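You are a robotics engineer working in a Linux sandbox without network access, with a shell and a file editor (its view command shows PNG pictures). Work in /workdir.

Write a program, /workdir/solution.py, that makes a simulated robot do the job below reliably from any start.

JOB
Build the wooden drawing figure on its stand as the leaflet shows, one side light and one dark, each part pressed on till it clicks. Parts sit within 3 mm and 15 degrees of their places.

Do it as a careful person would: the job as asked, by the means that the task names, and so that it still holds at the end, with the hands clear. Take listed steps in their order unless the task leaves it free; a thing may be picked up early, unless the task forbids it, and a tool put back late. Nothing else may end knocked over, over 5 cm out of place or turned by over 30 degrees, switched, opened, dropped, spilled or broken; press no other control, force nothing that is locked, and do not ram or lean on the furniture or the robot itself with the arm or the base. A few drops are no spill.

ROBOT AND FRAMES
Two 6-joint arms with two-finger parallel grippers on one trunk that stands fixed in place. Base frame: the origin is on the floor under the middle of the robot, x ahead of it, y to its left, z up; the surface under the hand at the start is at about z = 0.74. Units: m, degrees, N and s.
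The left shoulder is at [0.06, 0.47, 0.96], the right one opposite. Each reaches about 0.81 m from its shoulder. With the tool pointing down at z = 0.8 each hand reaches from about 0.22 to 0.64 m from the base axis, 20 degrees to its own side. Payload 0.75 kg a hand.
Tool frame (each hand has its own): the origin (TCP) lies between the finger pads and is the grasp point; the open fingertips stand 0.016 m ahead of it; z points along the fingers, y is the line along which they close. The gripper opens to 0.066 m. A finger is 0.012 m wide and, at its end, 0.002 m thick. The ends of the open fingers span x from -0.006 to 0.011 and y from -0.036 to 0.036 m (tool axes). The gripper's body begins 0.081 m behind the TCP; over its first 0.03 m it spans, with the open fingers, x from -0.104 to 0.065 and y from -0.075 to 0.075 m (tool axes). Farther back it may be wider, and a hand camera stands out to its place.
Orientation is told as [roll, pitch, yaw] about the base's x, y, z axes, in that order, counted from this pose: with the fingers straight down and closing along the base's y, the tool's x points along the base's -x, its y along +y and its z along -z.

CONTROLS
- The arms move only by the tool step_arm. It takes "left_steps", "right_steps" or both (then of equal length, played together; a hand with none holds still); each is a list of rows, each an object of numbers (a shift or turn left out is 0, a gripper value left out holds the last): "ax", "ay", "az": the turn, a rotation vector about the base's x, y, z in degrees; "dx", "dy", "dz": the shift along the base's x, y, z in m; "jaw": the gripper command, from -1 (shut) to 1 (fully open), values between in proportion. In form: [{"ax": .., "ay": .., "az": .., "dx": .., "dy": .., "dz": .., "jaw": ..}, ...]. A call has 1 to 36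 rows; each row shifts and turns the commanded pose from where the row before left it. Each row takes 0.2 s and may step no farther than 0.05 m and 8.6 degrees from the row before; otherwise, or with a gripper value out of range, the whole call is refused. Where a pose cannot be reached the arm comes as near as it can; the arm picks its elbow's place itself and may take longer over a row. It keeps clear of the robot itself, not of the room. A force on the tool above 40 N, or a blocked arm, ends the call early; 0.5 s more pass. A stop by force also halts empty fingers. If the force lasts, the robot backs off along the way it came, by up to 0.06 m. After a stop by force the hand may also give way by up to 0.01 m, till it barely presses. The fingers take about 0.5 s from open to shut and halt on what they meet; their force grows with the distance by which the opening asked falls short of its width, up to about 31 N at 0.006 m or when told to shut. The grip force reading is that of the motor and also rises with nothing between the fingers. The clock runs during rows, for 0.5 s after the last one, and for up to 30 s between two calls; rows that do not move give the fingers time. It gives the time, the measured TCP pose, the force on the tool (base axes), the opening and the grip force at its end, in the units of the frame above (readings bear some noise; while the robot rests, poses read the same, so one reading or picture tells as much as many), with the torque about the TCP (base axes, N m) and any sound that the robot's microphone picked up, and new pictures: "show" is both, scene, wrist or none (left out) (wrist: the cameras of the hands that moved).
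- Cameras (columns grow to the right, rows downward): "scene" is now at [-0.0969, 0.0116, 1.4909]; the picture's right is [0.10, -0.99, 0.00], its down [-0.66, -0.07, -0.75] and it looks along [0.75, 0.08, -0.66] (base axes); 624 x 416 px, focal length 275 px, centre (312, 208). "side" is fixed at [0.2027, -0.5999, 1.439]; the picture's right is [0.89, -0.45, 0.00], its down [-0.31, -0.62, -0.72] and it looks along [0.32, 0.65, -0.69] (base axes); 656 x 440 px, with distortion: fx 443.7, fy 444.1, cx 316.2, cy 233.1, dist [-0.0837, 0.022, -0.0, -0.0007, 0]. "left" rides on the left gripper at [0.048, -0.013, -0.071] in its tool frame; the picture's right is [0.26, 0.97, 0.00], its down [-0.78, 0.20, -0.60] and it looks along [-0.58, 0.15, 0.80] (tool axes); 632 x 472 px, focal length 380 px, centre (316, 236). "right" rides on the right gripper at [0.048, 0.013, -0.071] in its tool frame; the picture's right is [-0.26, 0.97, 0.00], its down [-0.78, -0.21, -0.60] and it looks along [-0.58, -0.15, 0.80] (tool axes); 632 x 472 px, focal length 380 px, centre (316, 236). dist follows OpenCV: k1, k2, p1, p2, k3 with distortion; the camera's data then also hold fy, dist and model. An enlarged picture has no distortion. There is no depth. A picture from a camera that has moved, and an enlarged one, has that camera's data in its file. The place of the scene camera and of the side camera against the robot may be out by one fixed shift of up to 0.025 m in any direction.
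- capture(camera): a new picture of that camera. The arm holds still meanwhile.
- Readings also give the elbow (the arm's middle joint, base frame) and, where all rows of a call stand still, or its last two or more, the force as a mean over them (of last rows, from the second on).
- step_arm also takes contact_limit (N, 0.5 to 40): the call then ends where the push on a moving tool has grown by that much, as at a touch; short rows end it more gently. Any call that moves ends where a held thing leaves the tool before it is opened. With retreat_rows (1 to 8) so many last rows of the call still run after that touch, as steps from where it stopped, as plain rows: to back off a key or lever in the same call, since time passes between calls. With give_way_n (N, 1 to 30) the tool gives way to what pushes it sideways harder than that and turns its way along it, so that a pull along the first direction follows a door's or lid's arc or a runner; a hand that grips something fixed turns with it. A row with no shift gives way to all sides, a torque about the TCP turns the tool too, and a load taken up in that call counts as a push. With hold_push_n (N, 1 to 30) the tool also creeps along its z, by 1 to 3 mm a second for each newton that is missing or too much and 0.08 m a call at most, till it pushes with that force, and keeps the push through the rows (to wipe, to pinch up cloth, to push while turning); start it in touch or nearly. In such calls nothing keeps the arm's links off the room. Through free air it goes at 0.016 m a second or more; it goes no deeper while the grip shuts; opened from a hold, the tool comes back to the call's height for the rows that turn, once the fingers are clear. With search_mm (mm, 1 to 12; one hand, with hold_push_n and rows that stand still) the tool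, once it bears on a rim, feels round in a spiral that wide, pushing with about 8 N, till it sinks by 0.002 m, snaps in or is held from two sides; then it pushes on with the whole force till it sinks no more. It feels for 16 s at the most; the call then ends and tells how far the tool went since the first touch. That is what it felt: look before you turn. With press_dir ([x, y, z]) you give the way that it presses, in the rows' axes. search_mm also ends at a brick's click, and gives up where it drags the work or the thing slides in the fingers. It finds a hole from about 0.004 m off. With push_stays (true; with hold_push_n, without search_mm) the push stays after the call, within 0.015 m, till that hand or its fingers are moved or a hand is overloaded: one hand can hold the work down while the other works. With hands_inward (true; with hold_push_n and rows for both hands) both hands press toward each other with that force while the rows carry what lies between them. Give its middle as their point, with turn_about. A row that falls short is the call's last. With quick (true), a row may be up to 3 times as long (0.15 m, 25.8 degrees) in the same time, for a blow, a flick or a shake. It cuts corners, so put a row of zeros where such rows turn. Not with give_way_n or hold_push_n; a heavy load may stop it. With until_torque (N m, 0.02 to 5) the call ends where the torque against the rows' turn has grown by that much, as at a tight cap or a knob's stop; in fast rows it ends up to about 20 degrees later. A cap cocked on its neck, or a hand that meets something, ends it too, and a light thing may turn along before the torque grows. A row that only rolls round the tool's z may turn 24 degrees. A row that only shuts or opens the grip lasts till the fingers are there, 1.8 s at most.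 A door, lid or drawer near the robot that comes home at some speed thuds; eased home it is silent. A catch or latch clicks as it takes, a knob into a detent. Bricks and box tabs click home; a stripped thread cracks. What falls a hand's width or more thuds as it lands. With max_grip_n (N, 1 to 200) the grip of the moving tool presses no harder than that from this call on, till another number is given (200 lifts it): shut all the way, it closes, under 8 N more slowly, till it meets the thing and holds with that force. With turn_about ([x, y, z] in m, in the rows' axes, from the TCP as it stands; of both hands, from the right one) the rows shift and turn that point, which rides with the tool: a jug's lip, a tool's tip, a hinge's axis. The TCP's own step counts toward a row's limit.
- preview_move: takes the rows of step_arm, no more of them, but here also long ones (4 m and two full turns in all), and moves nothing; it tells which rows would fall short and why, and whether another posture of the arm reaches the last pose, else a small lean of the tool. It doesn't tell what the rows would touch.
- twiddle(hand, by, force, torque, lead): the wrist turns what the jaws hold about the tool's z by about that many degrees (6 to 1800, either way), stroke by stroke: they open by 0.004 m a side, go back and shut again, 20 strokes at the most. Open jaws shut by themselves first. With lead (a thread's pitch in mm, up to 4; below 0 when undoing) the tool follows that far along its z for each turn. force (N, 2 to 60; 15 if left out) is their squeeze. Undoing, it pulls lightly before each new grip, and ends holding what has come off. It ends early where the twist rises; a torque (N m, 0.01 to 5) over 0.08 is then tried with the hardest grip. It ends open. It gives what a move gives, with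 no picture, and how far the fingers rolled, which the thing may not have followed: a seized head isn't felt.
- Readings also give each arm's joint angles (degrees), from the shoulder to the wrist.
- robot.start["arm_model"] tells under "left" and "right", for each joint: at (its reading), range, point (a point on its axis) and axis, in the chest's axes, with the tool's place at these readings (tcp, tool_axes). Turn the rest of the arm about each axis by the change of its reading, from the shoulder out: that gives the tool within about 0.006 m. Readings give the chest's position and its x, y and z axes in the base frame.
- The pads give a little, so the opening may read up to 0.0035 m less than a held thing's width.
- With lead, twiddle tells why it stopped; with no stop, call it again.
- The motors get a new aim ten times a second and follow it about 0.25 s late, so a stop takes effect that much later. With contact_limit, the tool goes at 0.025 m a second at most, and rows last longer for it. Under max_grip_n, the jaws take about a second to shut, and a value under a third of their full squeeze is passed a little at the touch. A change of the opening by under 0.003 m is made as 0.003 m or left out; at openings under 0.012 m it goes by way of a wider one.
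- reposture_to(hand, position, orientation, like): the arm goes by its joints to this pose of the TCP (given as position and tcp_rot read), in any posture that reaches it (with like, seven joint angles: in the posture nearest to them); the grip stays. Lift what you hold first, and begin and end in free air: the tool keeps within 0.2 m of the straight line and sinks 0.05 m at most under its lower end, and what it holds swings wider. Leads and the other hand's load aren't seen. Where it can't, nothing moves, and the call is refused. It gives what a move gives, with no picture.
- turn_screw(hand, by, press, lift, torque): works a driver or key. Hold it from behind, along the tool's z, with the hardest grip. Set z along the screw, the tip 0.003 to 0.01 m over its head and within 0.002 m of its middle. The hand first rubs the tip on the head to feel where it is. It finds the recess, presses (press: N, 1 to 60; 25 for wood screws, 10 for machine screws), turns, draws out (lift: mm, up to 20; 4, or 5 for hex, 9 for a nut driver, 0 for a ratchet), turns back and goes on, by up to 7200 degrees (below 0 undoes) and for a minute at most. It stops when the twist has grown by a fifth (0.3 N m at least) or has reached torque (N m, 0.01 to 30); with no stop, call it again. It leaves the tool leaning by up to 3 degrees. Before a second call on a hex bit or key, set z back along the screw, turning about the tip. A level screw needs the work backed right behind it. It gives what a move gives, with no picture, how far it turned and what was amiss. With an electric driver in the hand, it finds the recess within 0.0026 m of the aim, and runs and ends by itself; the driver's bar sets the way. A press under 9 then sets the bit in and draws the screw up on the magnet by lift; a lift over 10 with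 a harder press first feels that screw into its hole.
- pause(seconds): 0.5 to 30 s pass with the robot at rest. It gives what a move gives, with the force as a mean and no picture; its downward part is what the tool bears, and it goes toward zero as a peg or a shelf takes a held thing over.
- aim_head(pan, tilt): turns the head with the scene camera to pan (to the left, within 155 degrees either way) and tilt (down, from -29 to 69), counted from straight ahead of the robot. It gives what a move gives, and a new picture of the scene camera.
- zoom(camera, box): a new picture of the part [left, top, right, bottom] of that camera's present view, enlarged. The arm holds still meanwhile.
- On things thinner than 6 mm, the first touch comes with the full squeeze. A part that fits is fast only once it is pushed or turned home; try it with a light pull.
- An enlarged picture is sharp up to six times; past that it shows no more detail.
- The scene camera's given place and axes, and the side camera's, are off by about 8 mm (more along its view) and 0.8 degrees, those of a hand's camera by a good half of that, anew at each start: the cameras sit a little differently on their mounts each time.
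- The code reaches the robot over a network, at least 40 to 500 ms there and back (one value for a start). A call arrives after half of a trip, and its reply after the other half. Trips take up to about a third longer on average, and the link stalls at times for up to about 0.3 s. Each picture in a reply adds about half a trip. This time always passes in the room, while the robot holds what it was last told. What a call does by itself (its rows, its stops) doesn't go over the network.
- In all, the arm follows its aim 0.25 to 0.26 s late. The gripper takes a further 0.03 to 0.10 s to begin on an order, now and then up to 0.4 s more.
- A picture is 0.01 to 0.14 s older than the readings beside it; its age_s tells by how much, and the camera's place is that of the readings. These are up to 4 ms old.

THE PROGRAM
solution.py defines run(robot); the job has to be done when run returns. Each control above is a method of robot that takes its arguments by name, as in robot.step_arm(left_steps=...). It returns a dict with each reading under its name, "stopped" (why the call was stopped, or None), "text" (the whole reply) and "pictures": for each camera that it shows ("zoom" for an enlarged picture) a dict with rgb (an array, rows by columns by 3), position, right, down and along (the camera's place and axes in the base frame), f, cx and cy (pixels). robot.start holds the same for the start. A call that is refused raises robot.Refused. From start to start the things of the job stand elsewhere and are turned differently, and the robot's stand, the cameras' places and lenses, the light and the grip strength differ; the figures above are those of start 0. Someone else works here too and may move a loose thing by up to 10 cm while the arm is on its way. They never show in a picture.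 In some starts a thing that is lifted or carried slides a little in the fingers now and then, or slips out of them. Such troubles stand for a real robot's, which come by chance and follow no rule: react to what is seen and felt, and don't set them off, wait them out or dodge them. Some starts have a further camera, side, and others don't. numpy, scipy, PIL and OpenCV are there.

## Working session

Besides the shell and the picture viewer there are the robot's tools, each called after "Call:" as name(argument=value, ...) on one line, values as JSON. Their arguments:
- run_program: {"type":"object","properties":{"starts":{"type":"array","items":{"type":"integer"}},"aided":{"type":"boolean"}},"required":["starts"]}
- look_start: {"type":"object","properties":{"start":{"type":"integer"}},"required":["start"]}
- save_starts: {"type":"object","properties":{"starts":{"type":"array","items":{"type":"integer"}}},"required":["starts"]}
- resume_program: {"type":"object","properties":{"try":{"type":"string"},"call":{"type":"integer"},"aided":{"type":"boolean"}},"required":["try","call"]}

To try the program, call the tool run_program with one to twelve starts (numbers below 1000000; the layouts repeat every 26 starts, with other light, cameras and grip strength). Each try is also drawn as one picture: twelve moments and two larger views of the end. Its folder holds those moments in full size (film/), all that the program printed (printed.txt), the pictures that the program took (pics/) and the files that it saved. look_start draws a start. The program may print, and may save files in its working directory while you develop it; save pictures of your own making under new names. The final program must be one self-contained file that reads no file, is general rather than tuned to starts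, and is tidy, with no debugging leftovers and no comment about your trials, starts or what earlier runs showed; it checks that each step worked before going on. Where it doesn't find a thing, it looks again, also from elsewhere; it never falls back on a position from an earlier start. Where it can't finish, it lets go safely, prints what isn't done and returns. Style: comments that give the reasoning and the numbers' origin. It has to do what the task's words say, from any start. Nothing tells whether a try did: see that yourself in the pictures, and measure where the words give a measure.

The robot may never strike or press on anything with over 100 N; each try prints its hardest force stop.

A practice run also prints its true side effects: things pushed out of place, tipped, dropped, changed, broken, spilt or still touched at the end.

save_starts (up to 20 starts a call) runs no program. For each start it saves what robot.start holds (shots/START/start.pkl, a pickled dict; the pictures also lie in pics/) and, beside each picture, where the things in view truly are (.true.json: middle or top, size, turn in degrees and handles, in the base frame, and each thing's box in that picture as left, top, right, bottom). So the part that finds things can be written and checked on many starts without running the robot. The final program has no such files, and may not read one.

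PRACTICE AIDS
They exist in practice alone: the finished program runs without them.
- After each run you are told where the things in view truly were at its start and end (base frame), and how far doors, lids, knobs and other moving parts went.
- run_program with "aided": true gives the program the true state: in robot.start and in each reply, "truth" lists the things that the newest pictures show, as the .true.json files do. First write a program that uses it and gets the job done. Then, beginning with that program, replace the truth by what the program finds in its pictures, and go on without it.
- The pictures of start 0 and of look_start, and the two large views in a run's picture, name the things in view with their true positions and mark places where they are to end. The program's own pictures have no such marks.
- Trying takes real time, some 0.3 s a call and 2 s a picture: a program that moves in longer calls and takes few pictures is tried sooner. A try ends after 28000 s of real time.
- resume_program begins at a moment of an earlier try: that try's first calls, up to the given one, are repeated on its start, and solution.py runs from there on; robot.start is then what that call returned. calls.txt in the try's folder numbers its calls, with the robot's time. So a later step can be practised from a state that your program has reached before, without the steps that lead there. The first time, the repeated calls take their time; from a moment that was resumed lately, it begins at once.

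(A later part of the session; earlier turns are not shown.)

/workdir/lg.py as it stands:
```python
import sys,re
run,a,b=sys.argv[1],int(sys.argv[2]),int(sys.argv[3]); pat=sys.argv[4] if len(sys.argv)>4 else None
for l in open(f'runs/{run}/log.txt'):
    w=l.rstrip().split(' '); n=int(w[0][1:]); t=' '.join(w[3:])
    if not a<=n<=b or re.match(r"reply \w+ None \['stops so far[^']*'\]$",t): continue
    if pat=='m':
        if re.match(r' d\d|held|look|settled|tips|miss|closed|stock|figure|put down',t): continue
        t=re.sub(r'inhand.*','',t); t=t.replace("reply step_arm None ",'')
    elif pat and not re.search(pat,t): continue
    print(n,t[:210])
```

View /workdir/v/a.png

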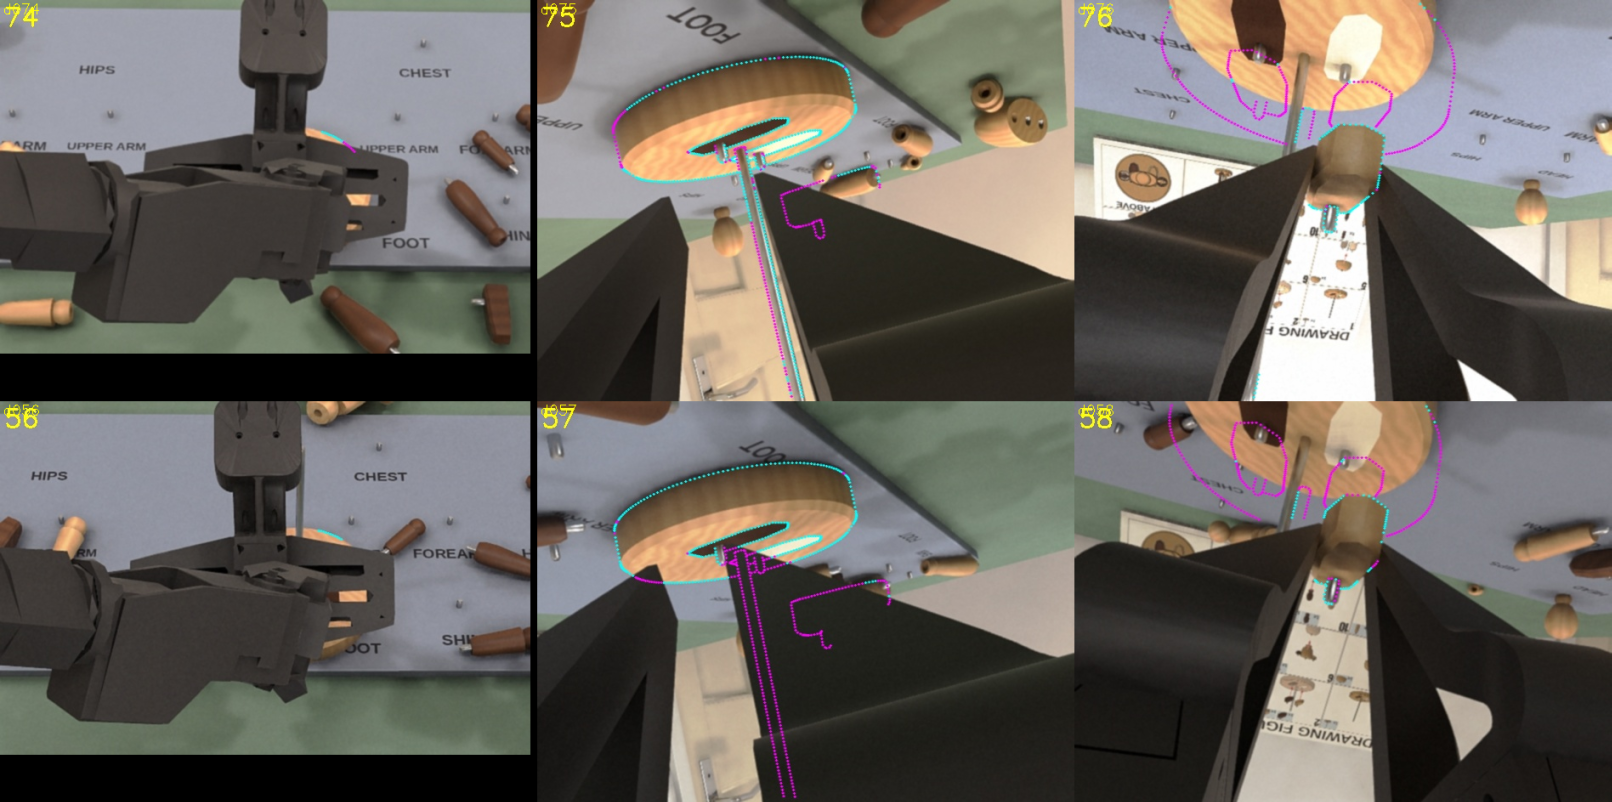

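```bash
cd /workdir; python3 lg.py 036_start54 105 165 'STEP|SETB|closed|held|put down|reply' | cut -c1-170; python3 lg.py 036_start54 860 1075 | grep -v "^[0-9]*  d[0-9]\|look" | cut -c1-190 | head -70
```

```text
106 closed 5 43.30 43.35
107 closed 200 42.80 43.35
109 held d031 dafo:0.61 [0.3 -0.1 -0.6] [1.6 -0.5 -0.1] 42.70 1
115 put down 1 [0.4 -1.3 1.9] [-6.9 -4.4 11.7]
119 STEP stand right 5.55 True False [1.0 0.0] False [-1.6 5.8 -8.0] [2.1 -7.7 -6.0]
128 closed 5 4.70 4.08
129 closed 200 4.70 4.08
131 held d038 st:0.89 [1.9 -1.3 -2.5] [-0.7 6.4 -0.3] 1.90 1
132 reply step_arm stopped in row 3 (right hand): the force on the tool passed its limit at 40 N (the readings are from after the stop); the commanded pose is now the mea
132 SETBACK the right arm was stopped (stopped in row 3 (right hand): the force on the tool passed its limit at 40 N (the readings are from after the stop); the commanded
136 reply step_arm stopped in row 4 (right hand): the force on the tool passed its limit at 40 N (the readings are from after the stop); the commanded pose is now the mea
136 SETBACK the right arm was stopped (stopped in row 4 (right hand): the force on the tool passed its limit at 40 N (the readings are from after the stop); the commanded
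144 put down 1 [-4.6 7.1 14.9] [-10.4 -14.3 2.6]
157 STEP stand left 5.98 True False [0.0 0.0] False [2.6 -0.0 -9.7] [-9.7 0.0 -2.6]
862 settled True False 0.67
863 dip [-0.0 0.3 5.7] [-2.2 -1.0 2.6]
864 down [-0.6 0.3 5.5] [1.8 0.3 6.9]
865 push 3 [-1.0 0.7 0.6] [-8.7 -6.1 5.1] 11.20
866 held d342 dafa:0.67 [-0.0 0.0 0.1] [0.0 0.3 -0.1] 11.20 1
868 sight [0.3 0.0 0.8] [-3.4 -4.5 0.5] inhand [-0.1 -0.2 0.2] [-0.3 2.7 0.9] off [12.4 -6.3 3.1] [2.7 -1.1 3.1] site [435.1 3.1 751.6] [-0.3 0.0 -92.3]
870 push 3 [0.9 0.5 0.2] [-9.2 -6.8 4.3] 11.20
871 push 6 [0.6 0.8 -0.0] [-8.6 -6.2 8.7] 11.20
872 push 9 [0.8 0.9 -0.2] [-9.3 -6.7 10.9] 11.20
873 push 12 [0.7 1.4 -3.4] [-0.4 -2.1 15.7] 11.50
874 push 15 [0.6 1.5 -6.4] [-2.4 -3.7 16.1] 11.80
875 eased [0.4 1.2 -6.3] [-1.1 -1.5 2.9]
876 held d346 dafa:0.62 [-6.2 -0.0 -2.2] [0.0 -1.3 -0.9] 11.80 4
878 sight [0.4 -0.0 1.0] [-3.6 -5.7 0.6] inhand [0.3 0.1 -0.7] [-0.4 2.7 0.7] off [11.9 -6.1 2.9] [2.9 -1.7 2.5] site [435.7 2.5 751.7] [-0.4 0.1 -91.9]
886 held d350 dafa:0.82 [1.2 -1.6 0.2] [-1.9 1.5 0.7] 11.00 2
888 sight [-0.0 0.1 1.7] [-2.6 -2.9 1.1] inhand [0.1 -0.0 -0.1] [-0.1 1.2 0.3] off [12.0 -4.8 4.2] [2.2 -1.3 3.4] site [435.8 2.5 751.7] [-0.4 0.1 -91.2]
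889 push 3 [-0.2 0.3 0.8] [-6.5 -5.4 5.5] 11.00
890 reply step_arm None ['heard: snap', 'stops so far: 2, the hardest at 40 N']
890 push 6 [-0.4 0.5 -0.0] [-3.5 -4.3 8.8] 11.00
891 eased [-0.3 0.4 -0.1] [3.2 1.3 3.3]
895 BUILT dark forearm 0 [-0.0 0.0 -0.0]
895 STEP light hand left 10.95 True False [0.0 0.0] True [9.4 -0.2 -3.5] [3.5 -0.0 9.4]
904 miss [-0.3 0.5 0.0] [-0.1 0.5 -0.4] tips 0.65 lean [6.6 -34.3 0.0]
905 closed 5 8.00 16.82
908 stock doubtful ['light hand'] light hand:1.25 MISSING []
908 STEP light hand left 0.46 True False [0.0 0.0] False [-0.2 -7.7 -6.4] [0.1 6.4 -7.7]
911 stock doubtful [] MISSING []
920 figure d359 st:0.69 lifo:0.41 dafo:0.57 lish:0.58 dash:0.80 lith:0.85 dath:0.83 hi:0.78 ch:0.75 he:0.67 liupar:0.61 daupar:0.76 lifa:0.68 dafa:0.78 None 0.71 [436.9 2.0 751.7] [-0.4 0.1 
920 check d360 st:0.69 lifo:0.41 dafo:0.56 lish:0.59 dash:0.81 lith:0.85 dath:0.82 hi:0.76 ch:0.73 he:0.67 liupar:0.61 daupar:0.76 lifa:0.71 dafa:0.77
920 stock doubtful [] MISSING ['light hand']
922 stock doubtful [] light hand:1.20 MISSING []
922 SETBACK no hand can take the light hand
933 figure d362 st:0.69 lifo:0.40 dafo:0.57 lish:0.57 dash:0.80 lith:0.85 dath:0.83 hi:0.77 ch:0.76 he:0.67 liupar:0.62 daupar:0.78 lifa:0.69 dafa:0.80 None 0.71 [436.7 2.0 752.0] [-0.4 0.1 
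933 check d363 st:0.69 lifo:0.40 dafo:0.57 lish:0.57 dash:0.80 lith:0.85 dath:0.83 hi:0.77 ch:0.76 he:0.67 liupar:0.62 daupar:0.78 lifa:0.68 dafa:0.80
933 stock doubtful [] MISSING ['light hand']
935 stock doubtful [] MISSING ['light hand']
939 stock doubtful [] MISSING ['light hand']
941 stock doubtful [] MISSING ['light hand']
944 stock doubtful [] MISSING ['light hand']
947 stock doubtful [] MISSING ['light hand']
949 stock doubtful [] MISSING ['light hand']
952 stock doubtful [] MISSING ['light hand']
954 stock doubtful [] MISSING ['light hand']
956 stock doubtful [] MISSING ['light hand']
959 stock doubtful [] MISSING ['light hand']
959 SETBACK the light hand is not to be seen
970 figure d374 st:0.68 lifo:0.40 dafo:0.57 lish:0.56 dash:0.82 lith:0.84 dath:0.85 hi:0.77 ch:0.74 he:0.67 liupar:0.60 daupar:0.77 lifa:0.70 dafa:0.78 None 0.70 [436.6 2.0 752.0] [-0.4 0.1 
970 check d375 st:0.68 lifo:0.40 dafo:0.58 lish:0.56 dash:0.82 lith:0.84 dath:0.85 hi:0.77 ch:0.74 he:0.68 liupar:0.60 daupar:0.77 lifa:0.69 dafa:0.78
970 stock doubtful [] light hand:1.22 MISSING []
970 STEP light hand left 8.50 False False [0.0 0.0] True [4.6 2.6 -8.5] [-7.3 -4.2 -5.3]
973 stock doubtful ['light hand'] light hand:1.43 MISSING []
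982 figure d377 st:0.68 lifo:0.41 dafo:0.57 lish:0.56 dash:0.81 lith:0.84 dath:0.82 hi:0.78 ch:0.74 he:0.68 liupar:0.60 daupar:0.76 lifa:0.69 dafa:0.78 None 0.70 [436.6 2.0 752.0] [-0.4 0.1 
982 check d378 st:0.68 lifo:0.42 dafo:0.57 lish:0.56 dash:0.81 lith:0.84 dath:0.82 hi:0.78 ch:0.74 he:0.68 liupar:0.60 daupar:0.77 lifa:0.68 dafa:0.78
982 stock doubtful [] MISSING ['light hand']
984 stock doubtful [] MISSING ['light hand']
987 stock doubtful [] MISSING ['light hand']
990 stock doubtful [] MISSING ['light hand']
992 stock doubtful [] MISSING ['light hand']
995 stock doubtful [] MISSING ['light hand']
998 stock doubtful [] MISSING ['light hand']
1001 stock doubtful [] MISSING ['light hand']
1003 stock doubtful [] MISSING ['light hand']
1005 stock doubtful [] MISSING ['light hand']
1008 stock doubtful [] light hand:1.56 MISSING []
1008 STEP light hand left 15.10 True False [0.0 0.0] True [8.3 -0.0 -5.6] [5.6 0.0 8.3]
1017 stock doubtful ['light hand'] light hand:1.67 MISSING []
1017 STEP light hand left 8.06 True False [0.0 0.0] True [8.3 -0.0 -5.6] [-5.6 -0.0 -8.3]
1026 miss [0.3 -0.3 -0.2] [-0.2 0.5 -0.5] tips 0.20 lean [15.7 -24.7 0.0]
1027 closed 5 18.10 16.90
1028 closed 16 17.80 16.90
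```

```bash
cd /workdir && wc -l src/*.py && cat e10.py && cat build.sh
```

```text
   102 src/a_geo.py
   158 src/b_shapes.py
   283 src/c_vision.py
   250 src/d_arm.py
   330 src/e_survey.py
   473 src/f_plan.py
   307 src/g_cell.py
   115 src/h_job.py
   476 src/i_work.py
    56 src/z_debug.py
  2550 total
RESUME = None
STOP = None
_advance, _run = Worker.advance, run
class _Quit(Exception): pass
def _adv(c):
    dump(c)
    if STOP and STOP(c): raise _Quit
    _advance(c)
Worker.advance = _adv
_log = log; _SET = [0]
def log(*w):
    _log(*w)
    if w and isinstance(w[0], str) and w[0] == 'SETBACK':
        _SET[0] += 1; print('  at call', _CALLS[0])
        if _SET[0] > 4: raise _Quit
def run(robot):
    import traceback
    spy = Spy(robot)
    try:
        if RESUME:
            c = restore('/workdir/runs/%s/state%04d.pkl' % RESUME, spy); _CALLS[0] = RESUME[1]
            c.build(); print(c.to_do, c.unlatched())
        else: _run(spy)
    except _Quit: pass
    except Exception: print(traceback.format_exc()[-700:])
    print(_CALLS[0], 'calls', int(time.time() - _T0), 's')
#!/bin/sh
# build.sh [extra.py]: development build with the debug hooks
cd /workdir; cat src/[a-z]_*.py $1 > solution.py; python3 -c "import ast;ast.parse(open('solution.py').read())"
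```

```bash
cd /workdir && cat src/h_job.py
```

```text
# ---------------------------------------------------------------------------
# What to carry where
# ---------------------------------------------------------------------------

# The stand's turn: toes toward the robot, the light side at the left arm.
FACING = rz(-np.pi / 2)


class Foreman(Cell):
    """Chooses the next carry."""

    chosen_site = None

    @property
    def site(self):
        """The stand's pose under the figure."""
        return self.things["stand"].T if self.built else self.chosen_site

    def choose_site(self):
        """Where the stand is to be: on a flat floor, between the arms, with few parts to clear away."""
        stand = self.things["stand"]
        spots = np.array([(x, y, 0) for x in np.arange(0.36, 0.53, 0.01) for y in np.arange(-0.1, 0.11, 0.01)] + [stand.T[:3, 3]])
        spots[:, 2] = self.board.floor(spots)
        pins = KDTree(apply(self.board.T, [(u * MM, v * MM, 0) for u, v in BOARD_PINS])).query(spots)[0]
        inside = self.board.inside(spots)
        costs = ((spots[:, 0] - 0.43) / 0.04) ** 2 + (spots[:, 1] / 0.04) ** 2
        for thing in self.loose:
            costs += CARRY * self.blocks(thing, spots)
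        fair = np.where((pins > 0.065) & ((inside > 0.05) | (inside < -0.068)), costs, np.inf)[:-1]
        askew = gap(stand.T, FACING)[1]
        if askew < 15 * DEG and stand.T[2, 2] > np.cos(3 * DEG) and not -0.056 < inside[-1] < 0.04 and costs[-1] < fair.min() + CARRY:
            return stand.T
        return shift(*spots[fair.argmin()]) @ FACING

    def distance(self, thing, spots):
        return KDTree(apply(thing.T, skin(thing.name, 8 * MM))[:, :2]).query(spots[..., :2])[0]

    def blocks(self, thing, spots):
        """Whether a part lies where the stand's base would be, with 8 mm to spare."""
        return (self.distance(thing, spots) < 0.063) & (thing.name != "stand")

    def planner(self, name, ahead=False, rough=False):
        """The planner for a part. Ahead: with the figure as it will be at that part's turn."""
        thing, coming = self.things[name], self.to_do[:self.to_do.index(name)]
        now = later = self.obstacles(thing)
        if coming:
            things = [other for other in now.things if other.name not in coming]
            later = Obstacles(self.board, things + [Thing(n, self.site @ seat_of(n)) for n in coming], self.clutter)
        return Planner(self.arms, thing, (self.site @ seat_of(name))[None], later if ahead else now, self.spent, later, rough)

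    def detour(self, name, keep_off=(), rough=False):
        """The best step that puts a thing down somewhere better. The oftener it was moved, the wider the search."""
        plan, kind = self.planner(name, rough=rough), kind_of(name)
        yaws = [rz(yaw * DEG) for yaw in range(0, 360, 30)]
        if name == "stand":
            # Each carry is to leave less of a turn for the next.
            options = [(self.site @ yaw, gap(yaw, np.eye(4))[1] / (20 * DEG)) for yaw in yaws]
        else:
            spots = plan.obstacles.free_spots(plan.thing, [self.site[:3, 3], *keep_off], 3 + 2 * min(self.moved[name], 2))
            # Slim parts would topple if they were stood up. A part that leans may be set down leaning, and left to tip back.
            ways = [(way, 0) for way in RESTS[name][:-1]] + [(RESTS[name][-1], 2 * (kind == "chest"))] * (kind in ("foot", "hips", "chest"))
            if np.linalg.norm(lean(plan.thing)) > 12 * DEG:
                ways.append((grounded(name, pose(plan.starts[0, :3, :3])), 5))
            options = [(shift(*spot) @ yaw @ way, cost + more) for spot, cost in spots for way, more in ways for yaw in yaws]
        step = plan.by_way_of(*map(np.array, zip(*options)), 2 + self.moved[name]) if options else None
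        if (step is None or step.cost > 30) and not rough and name != "stand":
            return self.detour(name, keep_off, rough=True)
        return step

    def next_step(self, name):
        """The next carry toward getting a thing to its place: which thing, and how."""
        if name == "stand":
            for thing in self.loose:
                if self.blocks(thing, self.site[:3, 3]) and (step := self.detour(thing.name)):
                    return thing.name, step
        step = self.planner(name).direct()
        if step and step.cost < CARRY + 2:
            return name, step
        options = [(step.cost, name, step)] if step else []
        if step := self.detour(name):
            options.append((step.cost + CARRY * max(1, self.moved[name]), name, step))
        if min([option[0] for option in options], default=np.inf) > 25:
            options += self.clearings(name)
        if not options:
            self.forget(name)
            raise Setback(f"no hand can take the {name}")
        return min(options, key=lambda option: option[0])[1:]

    def clearings(self, name):
        """Carries that take another part out of this one's way, with the cost of the whole."""
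        thing, options = self.things[name], []
        goal = apply(self.site @ seat_of(name), thing.middle)
        near = {other.name: min(np.linalg.norm(other.centre - at) for at in (thing.centre, goal))
                for other in self.loose if other is not thing}
        for other in sorted((other for other in near if near[other] < 0.16), key=near.get)[:5]:
            kept = self.things.pop(other)
            step = self.planner(name).direct()
            rest = step.cost if step else CARRY + step.cost if (step := self.detour(name)) else np.inf
            self.things[other] = kept
            if rest < 25 and (step := self.detour(other, [thing.centre])):
                options.append((rest + CARRY * (1 + self.moved[other]) + min(step.cost, 10), other, step))
                break
        return options

    def hemmed_in(self):
        """A loose part that the growing figure would put out of the hands' reach, and a carry that takes it away."""
        for thing in self.loose:
            behind = thing.centre[0] > self.site[0, 3] + 0.1 and abs(thing.centre[1]) < 0.2
            if (behind or self.distance(thing, self.site[:3, 3]) < 0.17) and thing.name not in (*+self.moved, *self.in_reach, "stand"):
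                step = self.planner(thing.name, ahead=True).direct()
                if step and step.cost < 2 * CARRY:
                    self.in_reach.add(thing.name)
                elif step := self.detour(thing.name):
                    return thing.name, step
        return None, None
```

```bash
cd /workdir && cat src/i_work.py
```

```text
# ---------------------------------------------------------------------------
# Handling the parts
# ---------------------------------------------------------------------------

class Worker(Foreman):
    """Takes parts, puts them down and presses them on."""

    def inspect(self, arm, thing, reach):
        """Looks at a thing from a hand, and seeks it nearby if it doesn't lie as was thought. Tells whether it does."""
        view, hand, _ = self.look(arm, reach)
        if thing.score < 0.6:
            self.take_stock(TopView([view], [hand]))
        if self.things.get(thing.name) is thing and thing.score < 0.45:
            self.forget(thing.name)
        return self.things.get(thing.name) is thing

    def take(self, name, step):
        """Takes a part as planned. Gives False, with the hand empty, if it doesn't lie as was thought."""
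        arm, thing = step.arm, self.things[name]
        thing.T, opening = step.start, opening_for(step.width, twist_on(thing, *step.twist))

        def goal():
            return self.obstacles(thing).backed_off(twisted(thing.T @ step.grip, twist_on(thing, *step.twist)), opening)[0]

        def close_in():
            for up, back in ((0, 0.03), (6 * MM, 6 * MM)):
                arm.reach(hover(goal(), up, back))
                self.look(arm, 0)
                if thing.score < 0.35:
                    return False
            for _ in range(3):
                arm.reach(hover(goal(), -0.5 * MM), pace=0.25)
                miss = (arm.where() - goal())[:3, 3]
                if np.linalg.norm(miss) < 2.5 * MM and miss[2] < 0.8 * MM:
                    break
            log("miss", miss / MM, rotvec(inv(goal()) @ arm.where()) / DEG, "tips", self.obstacles().tips(arm.where(), arm.opening) / MM, "lean", lean(thing) / DEG)
            # Farther off than the arm scatters, a finger has landed on something. Heights are least sure.
            return np.linalg.norm(miss[:2]) < 3.5 * MM and abs(miss[2]) < 6.5 * MM

        def squeeze(force, under, over):
            """Tells whether the fingers halt within these bounds of the part's width. A rough grip may turn the part."""
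            arm.shut(force)
            log("closed", force, arm.opening / MM, step.width / MM)
            # The chest's flanks slip by 2 mm before they hold.
            least = 0 if step.rough else step.width - under - 2 * MM * (step.touchy and name == "chest")
            if max(least, EMPTY) < arm.opening < step.width + over:
                return True
            arm.jaws(max(opening, min(arm.opening + 9 * MM, STROKE)))
            return False

        planned = goal()
        self.spent[name].append((arm.name, planned))
        self.park(self.other(arm))
        arm.jaws(opening)
        self.go(arm, lookout(planned))
        if not self.inspect(arm, thing, 0.025) or np.any(np.greater(gap(planned, goal()), (0.012, 12 * DEG))):
            return False
        # Squeezed hard, a part that isn't held squarely shoots off; so the grip is tried gently first,
        # and doubtful grips are only as firm as the part's weight asks for. The pads give by up to 3.5 mm.
        heavy = name in ("hips", "chest")
        force = (14 if heavy else 8) if step.rough else (16 if step.final else 12) if step.touchy else 200
        if not (close_in() and squeeze(5, 2.6 * MM, np.inf) and squeeze(force, 4 * MM, 4.5 * MM)):
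            arm.reach(hover(arm.where(), 3 * MM, 0.02), lookout(planned))
            self.inspect(arm, thing, 0.01)
            return False
        # The pads centre the part and square it by about half; along their faces it stays as it lay.
        slip = inv(arm.where() @ PINCH) @ thing.T @ step.grip @ PINCH
        arm.grip = PINCH @ shift(*slip[:3, 3] * (1, 0, 1)) @ turn(rotvec(slip) * (0.5, 1, 0.5)) @ inv(step.grip @ PINCH)
        arm.load, arm.source = self.things.pop(name), arm.where()
        # The stand weighs 0.6 kg; the parts are too light to matter.
        arm.weight = 5.9 if name == "stand" else 0.0
        arm.reach(hover(arm.source, 0.02), hover(arm.source, 0.05))
        self.look_in_hand(arm)
        return True

    def look_in_hand(self, arm, known=False):
        """Finds how the load sits between the fingers. Gives the hand's view, the hand and the load.

        One view tells some turns poorly, so a pose that is known is kept while it fits.
        """
        view, hand = self.hand_view(arm)
        if arm.opening < EMPTY:
            raise Setback(f"the {arm.load.name} has left the fingers")
        pads, tried = hand.T @ PINCH, []
        for doubt, pitch, slide in [(0.1, 0, 0)] * known + list(itertools.product([1], (0, 15, -15), (0, 7, -7))):
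            part = Thing(arm.load.name, pads @ shift(slide * MM) @ ry(pitch * DEG) @ inv(pads) @ hand.T @ arm.grip)
            slack = Slack([part], pads, doubt * np.array([3, 1.5, 3]), doubt * np.array([5, 10, 4]))
            fit([view], [part], [slack], (5, 4, 3, 2, 1, 1) if doubt == 1 else (1.5, 1), [hand, *self.figure])
            tried.append(part)
            if part.score > (0.55 if doubt == 1 else 0.42):
                break
        part = max(tried, key=lambda part: part.score + 0.15 * (part is tried[0]))
        change = inv(pads) @ part.T @ inv(hand.T @ arm.grip) @ pads
        if part.score > 0.42:
            arm.grip = inv(hand.T) @ part.T
        part.T = hand.T @ arm.grip
        log("held", view, [part], [hand], change[:3, 3] / MM, rotvec(change) / DEG, arm.opening / MM, len(tried))
        return view, hand, part

    def let_go(self, arm, T):
        """Opens the hand a little, leaving its load at T."""
        thing, arm.load, arm.weight = arm.load, None, 0.0
        thing.T, self.things[thing.name] = T, thing
        # The arm stops pushing as the fingers open, but its command stays; that is taken back in one row.
        arm.jaws(min(arm.opening + 9 * MM, STROKE))
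        arm.drive([arm.q + arm.lag(arm.q, 0)], 1.2)
        return thing

    def withdraw(self, arm):
        arm.reach(arm.where() @ shift(0, 0, -0.025), lookout(arm.where()))

    def put(self, arm, place, planned):
        """Puts a hand's load down at a place. If it has turned in the fingers, the planned tool pose is kept to as needed."""
        obstacles, middle = self.obstacles(arm), apply(place, arm.load.middle)
        for share in (1, 0.7, 0.4, 0):
            T = blend(planned, place @ inv(arm.grip), share)
            T = shift(*middle - apply(T @ arm.grip, arm.load.middle)) @ T
            points = apply(T @ arm.grip, arm.load.points)
            T = hover(T, -min((points[:, 2] - self.board.floor(points)).min(), obstacles.tips(T, arm.opening)))
            if np.isfinite(strain(arm, np.array([T, lookout(T)])).sum() + obstacles.reaching(arm, T, arm.opening + 9 * MM)):
                break
        self.travel(arm, hover(T, 0.04))
        self.look(arm, 0.02)
        arm.reach(hover(T, 0.012))
        self.look(arm, 0)
        # If the arm has stayed well short already, the load has met something.
        if (arm.where() - T)[2, 3] < 0.012 + 9 * MM:
            arm.nudge(ORIGIN, T[:3, 3], -1.5 * MM, (1.5, 0))
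        log("put down", share, (arm.where() - T)[:3, 3] / MM, arm.force)
        if arm.weight:
            arm.weight = 0.0
            arm.nudge(ORIGIN, T[:3, 3], -1.5 * MM, (9, 0))
        thing = self.let_go(arm, arm.where() @ arm.grip)
        thing.T = turn(lean(thing), thing.centre) @ thing.T
        self.board.bear(thing, thing.centre + UP)
        self.withdraw(arm)
        self.inspect(arm, thing, 0.01)

    def seat(self, name):
        """A part's place on the pins that bear it, turned as the stand is."""
        places = [(self.things[below].T @ inv(seat_of(below)) @ seat_of(name))[:3, 3] for below in bearers_of(name)]
        return pose(self.site[:3, :3], np.mean(places, axis=0))

    def post_watcher(self, arm, point):
        """Brings a hand to where it sees a joint from the front and its own side, nearly level. Tells whether it can."""
        options = list(itertools.product((0.24, 0.30), (25, 40, 55), (12, 22, 34)))
        ways = [far * np.array([-np.sin(a * DEG) * np.cos(e * DEG), arm.side * np.cos(a * DEG) * np.cos(e * DEG), np.sin(e * DEG)])
                for far, a, e in options]
        costs = [((a - 35) / 20) ** 2 + ((e - 12) / 15) ** 2 + 5 * far for far, a, e in options]
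        T = self.obstacles(arm).vantage(arm, point, ways, costs)
        if T is None:
            return False
        self.go(arm, T)
        return bool(self.look(arm, 0.04)[2])

    def hand_zoom(self, arm, point, width):
        """An enlarged picture of what lies around a point in a hand's view."""
        view = arm.lens
        view.T = arm.where() @ arm.camera
        pixel, depth = view.project(point)
        size = view.size * min(width * view.f / depth / view.size[0], 1)
        corner = np.clip(pixel - size / 2, 0, view.size - size)
        return self.hand_view(arm, self.link("zoom", camera=arm.name, box=np.r_[corner, corner + size].tolist())["pictures"]["zoom"])[0]

    def sight(self, arm, watcher, reach=0.0):
        """Measures the held part against its seat, from all sides that can see the joint.

        Gives the part's pose in the seat's frame. With a reach, the hand may be off by that much.
        """
        own, hand, part = self.look_in_hand(arm, known=True)
        before = {thing: thing.T for thing in self.figure}
        body = Thing("body", hand.T, HAND_BODY)
        rig, seat = [own, hand, body, part], self.seat(part.name)[:3, 3]
        point = (seat + part.centre) / 2 if reach else seat + 0.012 * UP
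        views = [self.scene_zoom(point)] + ([self.hand_zoom(watcher, point, 0.16 + 4 * reach)] if watcher else [])
        bearers = [self.things[below] for below in bearers_of(part.name) if below != "stand"]
        slacks = [Slack([view], shift(*point), *sigmas) for view, sigmas in zip(views, ((2, 0.3), (4, 1.5)))]
        slacks.append(self.figure_slack(2, 1.5))
        if reach:
            for view, slack in zip(views, slacks):
                slack.move(np.r_[-search([view], self.figure, rig[1:], 0.012), 0, 0, 0])
            fit(views, self.figure, slacks, (3, 2, 1.5), rig[1:])
            change = shift(*search(views, [part], [hand, body, *self.figure], reach))
            for member in rig:
                member.T = change @ member.T
        slacks += [Slack([below], below.T, 0.3, (0.1, 0.1, 0.1 if kind_of(below.name) in ROUND else 1)) for below in bearers]
        slacks += [Slack(rig, shift(*part.T[:3, 3]), 5, 2.5), Slack([part], hand.T @ PINCH, (1.5, 0.7, 1.5), (2, 4, 2))]
        fit(views + [own], self.figure + [part], slacks, (4, 3, 2, 1.5, 1, 0.7) if reach else (2.5, 1.5, 1, 0.7), [hand, body])
        for view in views + [own]:
            log("", view, self.figure + [part], [hand, body])
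        if min(part.score, mean_score(self.figure)) < (0.38 if reach else 0.45):
            for thing, T in before.items():
                thing.T = T
            if reach:
                raise Setback(f"the {part.name} and its seat don't show where they should")
            return self.sight(arm, watcher, 0.012)
        arm.seen_at(hand.T)
        arm.grip = inv(hand.T) @ part.T
        if watcher:
            watcher.seen_at(views[1].T @ inv(watcher.camera))
        miss = inv(self.seat(part.name)) @ part.T
        miss = miss @ max(symmetries(part.name), key=lambda way: np.trace(miss @ way))
        log("sight", miss[:3, 3] / MM, rotvec(miss) / DEG, "inhand", slacks[-1].used[:3] / MM, slacks[-1].used[3:] / DEG,
            "off", arm.off / MM, rotvec(arm.askew) / DEG, "site", self.site[:3, 3] / MM, rotvec(self.site) / DEG)
        return miss

    def seated(self, arm, height=0.0):
        """The tool's pose that holds its load squarely, that high over its seat, with the least turn."""
        name = arm.load.name
        poses = self.seat(name) @ shift(0, 0, height) @ symmetries(name) @ inv(arm.grip)
        return max(poses, key=lambda T: np.trace(T[:3, :3] @ arm.where()[:3, :3].T))

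    def line_up(self, arm, watcher, top):
        """Brings a load to 5 mm over the pin's top, so that the shoulder alone can lower it on.

        Every correction scatters anew, so each round asks for less. The pin's rounded end makes up for the rest.
        """
        name = arm.load.name
        # A degree of yaw moves the hips' holes by 0.3 mm and the shoulders' pins by 0.65.
        limits = np.array([2, 2, 1.2 if name in ("hips", "chest") else 90 if kind_of(name) in ROUND else 4]) * DEG
        for lenience in (1, 1.25, 1.6, 2, 2.5):
            askew = (np.abs(rotvec(self.sight(arm, watcher))) > lenience * limits).any()
            at, mouth = arm.grip[:3, 3], self.seat(name)[:3, 3] + (top - 0.5 * MM) * UP
            before = apply(arm.where(), at)
            if askew:
                arm.reach(self.seated(arm, top + 7 * MM), pace=0.25)
            elif arm.nudge(at, mouth, 5 * MM, (0.65, 3)):
                return
            settled = arm.settle(at, mouth, 5 * MM, (0.45, 2.5))
            moved = np.linalg.norm((apply(arm.where(), at) - before)[:2])
            log("settled", settled, askew, moved / MM)
            # Over a small correction the readings can be trusted without another look.
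            if settled and not askew and moved < 1.2 * MM * lenience:
                return

    def insert(self, arm, watcher):
        """Lowers a load onto its pin."""
        name, owed = arm.load.name, self.unlatched()
        # The rod meets the hips 2 mm before the pins do.
        top = (PIN + 2 * (name == "hips")) * MM
        for _ in range(4):
            arm.reach(self.seated(arm, top + 0.01), pace=0.25)
            arm.settle(arm.grip[:3, 3], self.seat(name)[:3, 3] + top * UP, 6 * MM, (1, 3))
            self.line_up(arm, watcher, top)
            seat = self.seat(name)[:3, 3]
            arm.nudge(arm.grip[:3, 3], seat + (top - 0.5 * MM) * UP, -3 * MM, (9, 0))
            log("dip", (inv(self.seat(name)) @ arm.where() @ arm.grip)[:3, 3] / MM, arm.force)
            arm.nudge(arm.grip[:3, 3], seat, 0, (0.8, 0))
            log("down", (inv(self.seat(name)) @ arm.where() @ arm.grip)[:3, 3] / MM, arm.force)
            # On the pin's rounded end the part may stick by friction; a light push frees it.
            if (arm.where() @ arm.grip)[2, 3] > seat[2] + 3.5 * MM:
                self.push(arm, [3])
            if self.unlatched() < owed:
                return
            miss = self.sight(arm, watcher)
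            # Part way down it may jam if it is tilted. On the hole's rim it stays higher, and aside.
            if 3.5 * MM < miss[2, 3] < 6.2 * MM and angle(miss[:3, 2], UP) > 2 * DEG:
                arm.reach(self.seated(arm), pace=0.25)
            if miss[2, 3] < 6.2 * MM or miss[2, 3] < 7 * MM and np.linalg.norm(miss[:2, 3]) < 1.2 * MM:
                return
            arm.reach(hover(arm.where(), 0.01), pace=0.25)
        raise Setback(f"the {name} doesn't find its pin")

    def mount(self, arm, grip):
        """Brings a hand's load onto its pin and presses it home. Grip is the hold that was planned."""
        name = arm.load.name
        self.follow_figure()
        T = self.seat(name) @ symmetries(name) @ inv(arm.grip)
        index = best_seat(arm, T, seat_costs(arm, name, T, 0), arm.opening, self.obstacles(), 7 * MM)[1]
        if index is None:
            raise Setback(f"the {name} sits too far askew in the fingers")
        self.travel(arm, entry(T[index]))
        self.look(arm, 0.03)
        watcher = self.other(arm)
        if not self.post_watcher(watcher, self.seat(name)[:3, 3] + 0.015 * UP):
            watcher = None
        self.sight(arm, watcher, 0.024)
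        arm.reach(self.seated(arm, 0.028))
        self.link.snaps = min(self.link.snaps, len(self.built) - 1)
        owed = self.unlatched()
        for again in range(4):
            try:
                if again:
                    self.take_anew(arm, watcher, grip)
                else:
                    self.insert(arm, watcher)
                    arm.shut()
                height = self.press(arm, watcher)
                self.release(arm)
                arm.reach(arm.where() @ shift(0, 0, -0.025))
            except Setback as setback:
                self.back_off(arm)
                if name not in self.built:
                    raise
                print(f"Setback at the {name}: {setback}.")
                log("SETBACK", setback)
                self.look(arm, 0.015)
                continue
            # A snap may come unheard between two calls. Till it is home, a part stands a millimetre high.
            if self.unlatched() <= 0 or height < 0.6 * MM and (again or self.unlatched() <= owed) or again > 1:
                break
        arm.reach(lookout(arm.where(), 0.05))
        log("BUILT", name, self.unlatched(), rotvec(inv(self.site) @ self.things[name].T) / DEG)

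    def take_anew(self, arm, watcher, grip):
        """Takes hold of the figure's last part where it sits. A fresh grip leaves it straight on its pin."""
        part = self.figure[-1]
        T = max(part.T @ symmetries(part.name) @ grip, key=lambda T: np.trace(T @ inv(arm.where())))
        arm.reach(hover(T, 1.5 * MM, 0.02))
        arm.reach(hover(T, 1.5 * MM), pace=0.25)
        arm.shut(5)
        arm.shut()
        arm.load = self.things.pop(self.built.pop())
        arm.grip = max(inv(arm.where()) @ hover(part.T, 1 * MM) @ symmetries(part.name), key=lambda T: np.trace(T @ grip))
        self.sight(arm, watcher, 0.008)

    def on_pin(self, arm):
        """Whether a hand's load is so far down its pin that it may have snapped home."""
        if not self.built or arm.load.name != self.to_do[0]:
            return False
        miss = (arm.where() @ arm.grip - self.seat(arm.load.name))[:3, 3]
        return self.unlatched() < 0 or miss[2] < 4.5 * MM and np.linalg.norm(miss) < 0.02

    def release(self, arm):
        """Lets go of a part on its pin. It sets itself straight there, but keeps its yaw."""
        name = arm.load.name
        yaw = rotvec(max(inv(self.seat(name)) @ arm.where() @ arm.grip @ symmetries(name), key=np.trace))[2]
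        T = self.seat(name) @ rz(0 if kind_of(name) in ROUND else yaw)
        self.built.append(name)
        return self.let_go(arm, T)

    def unlatched(self):
        """How many of the figure's joints aren't home, going by the sounds."""
        return len(self.built) - 1 - self.link.snaps

    def push(self, arm, forces):
        """Pushes a load straight down with one force after the other, till no joint is left to snap."""
        down, at = np.array([0, 1, 0, 0, 0, 0]), arm.grip[:3, 3]
        q = arm.q.copy()
        q[1] += (self.seat(arm.load.name)[2, 3] - apply(arm.where(), at)[2]) / arm.slopes(q, at)[2, 1]
        for force in forces:
            if self.unlatched() < 0:
                break
            arm.drive([q + arm.lag(q, down) + force * arm.thrust(q, at)])
            log("push", force, (inv(self.seat(arm.load.name)) @ arm.where() @ arm.grip)[:3, 3] / MM, arm.force, arm.opening / MM)

    def press(self, arm, watcher):
        """Pushes a load down till it snaps; that takes 5 to 8 N. Ends with a light push, and gives the height that is left."""
        self.push(arm, (3, 6, 9, 12, 15))
        arm.drive([arm.q + arm.lag(arm.q, 0) + 3 * arm.thrust(arm.q, arm.grip[:3, 3])])
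        log("eased", (inv(self.seat(arm.load.name)) @ arm.where() @ arm.grip)[:3, 3] / MM, arm.force)
        height = self.sight(arm, watcher)[2, 3] if self.unlatched() >= 0 else 0
        if height > 4.5 * MM:
            raise Setback(f"the {arm.load.name} doesn't go down its pin")
        return height

    def advance(self):
        """Does the next carry."""
        if self.built == ["stand"] and np.any(np.greater(gap(self.site, self.chosen_site), (0.03, 20 * DEG))):
            self.built.clear()
        self.lost &= set(self.missing)
        if self.lost != set(self.missing):
            self.survey()
        name = self.to_do[0]
        if name not in self.things:
            self.seek([name])
        if name not in self.things:
            self.decoys.clear()
            raise Setback(f"the {name} is not to be seen")
        if name == "stand":
            self.chosen_site = self.choose_site()
            if self.chosen_site is self.things[name].T:
                self.built.append(name)
                return
        # The stand's rod is in the way of far parts, and the figure is from the shins on.
        other, step = self.hemmed_in() if name in ("stand", "light shin") else (None, None)
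        if other is None:
            other, step = self.next_step(name)
        log("STEP", other, step.arm.name, step.cost, step.final, step.rough, step.twist, step.touchy, (step.goal @ step.grip)[:3, 2] * 10, (step.goal @ step.grip)[:3, 0] * 10)
        if not self.take(other, step):
            # After three vain tries it may not be what it was taken for.
            if len(self.spent[other]) % 3 == 0 and other in self.things:
                self.forget(other)
        elif step.final and other != "stand":
            self.mount(step.arm, step.grip)
        else:
            self.put(step.arm, step.goal, step.goal @ step.grip)
            self.spent[other].clear()
            self.moved[other] += 1
            if other == "stand":
                self.survey()

    def put_aside(self, arm):
        """Puts a load down on a free spot, the way up that it was taken."""
        obstacles, taken, lay = self.obstacles(arm), arm.source, arm.source @ arm.grip
        spots = [(self.site[:3, 3], 0)] if arm.weight else obstacles.free_spots(arm.load, [self.site[:3, 3]])
        middle = apply(lay, arm.load.middle)
        options = [(shift(*(spot - middle) * (1, 1, 0)) @ turn((0, 0, yaw * DEG), middle), cost)
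                   for spot, cost in spots for yaw in range(-90, 91, 15)] + [(np.eye(4), 20)]
        changes, costs = map(np.array, zip(*options))
        T = changes @ taken
        index = cheapest(costs + strain(arm, T) + strain(arm, lookout(T)),
                         lambda index: obstacles.reaching(arm, hover(T[index], 0.005), arm.opening + 9 * MM))[1]
        change = changes[index or -1]
        self.put(arm, change @ lay, change @ taken)

    def back_off(self, arm):
        """Gets a hand into free air after a setback."""
        arm.step([{}])
        if arm.load and arm.opening < EMPTY:
            arm.load, arm.weight = None, 0.0
        near = self.obstacles().finger_room(arm.where(), arm.opening) < 0.04 or arm.where()[2, 3] < FLOOR + 0.05
        if arm.load and self.on_pin(arm):
            # Pulling at a part that has snapped home would lift the whole figure.
            self.release(arm)
        elif near and arm.load:
            arm.reach(hover(arm.where(), 0.014), pace=0.25)
        elif near:
            arm.jaws(min(arm.opening + 9 * MM, STROKE))
        if near:
            arm.reach(hover(arm.where(), 0.002, 0.02), hover(arm.where(), 0.015, 0.05))
        if arm.adrift:
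            arm.anchor(arm.q + arm.lag(arm.q, 0))

    def rest(self):
        """Gets both hands empty and home."""
        for arm in self.arms:
            self.back_off(arm)
        for arm in self.arms:
            if arm.load:
                self.put_aside(arm)
        for arm in self.arms:
            self.park(arm)

    def build(self):
        """Works through the leaflet, and gives up on a part only after many tries."""
        tries, upset = collections.Counter(), False
        while self.to_do and tries[self.to_do[0]] < 45:
            name = self.to_do[0]
            tries[name] += 1
            try:
                if upset:
                    self.rest()
                    self.survey()
                    upset = False
                else:
                    self.advance()
                if not self.to_do:
                    self.rest()
                    self.check_figure()
            except Setback as setback:
                print(f"Setback at the {name}: {setback}.")
                log("SETBACK", setback)
                tries[name] += 2
                upset = True


def run(robot):
    worker = Worker(robot)
    try:
        worker.begin()
        worker.build()
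    except Setback as setback:
        print(f"Can't begin: {setback}.")
    for _ in range(3):
        try:
            worker.rest()
            break
        except Setback as setback:
            print(f"Setback while clearing the hands: {setback}.")
    if worker.to_do:
        print("Not done:", ", ".join(worker.to_do))
    elif worker.unlatched() > 0:
        print(f"All parts are on their pins, but {worker.unlatched()} of them weren't heard to click.")
    else:
        print("The figure is built; every part was heard to click.")
```

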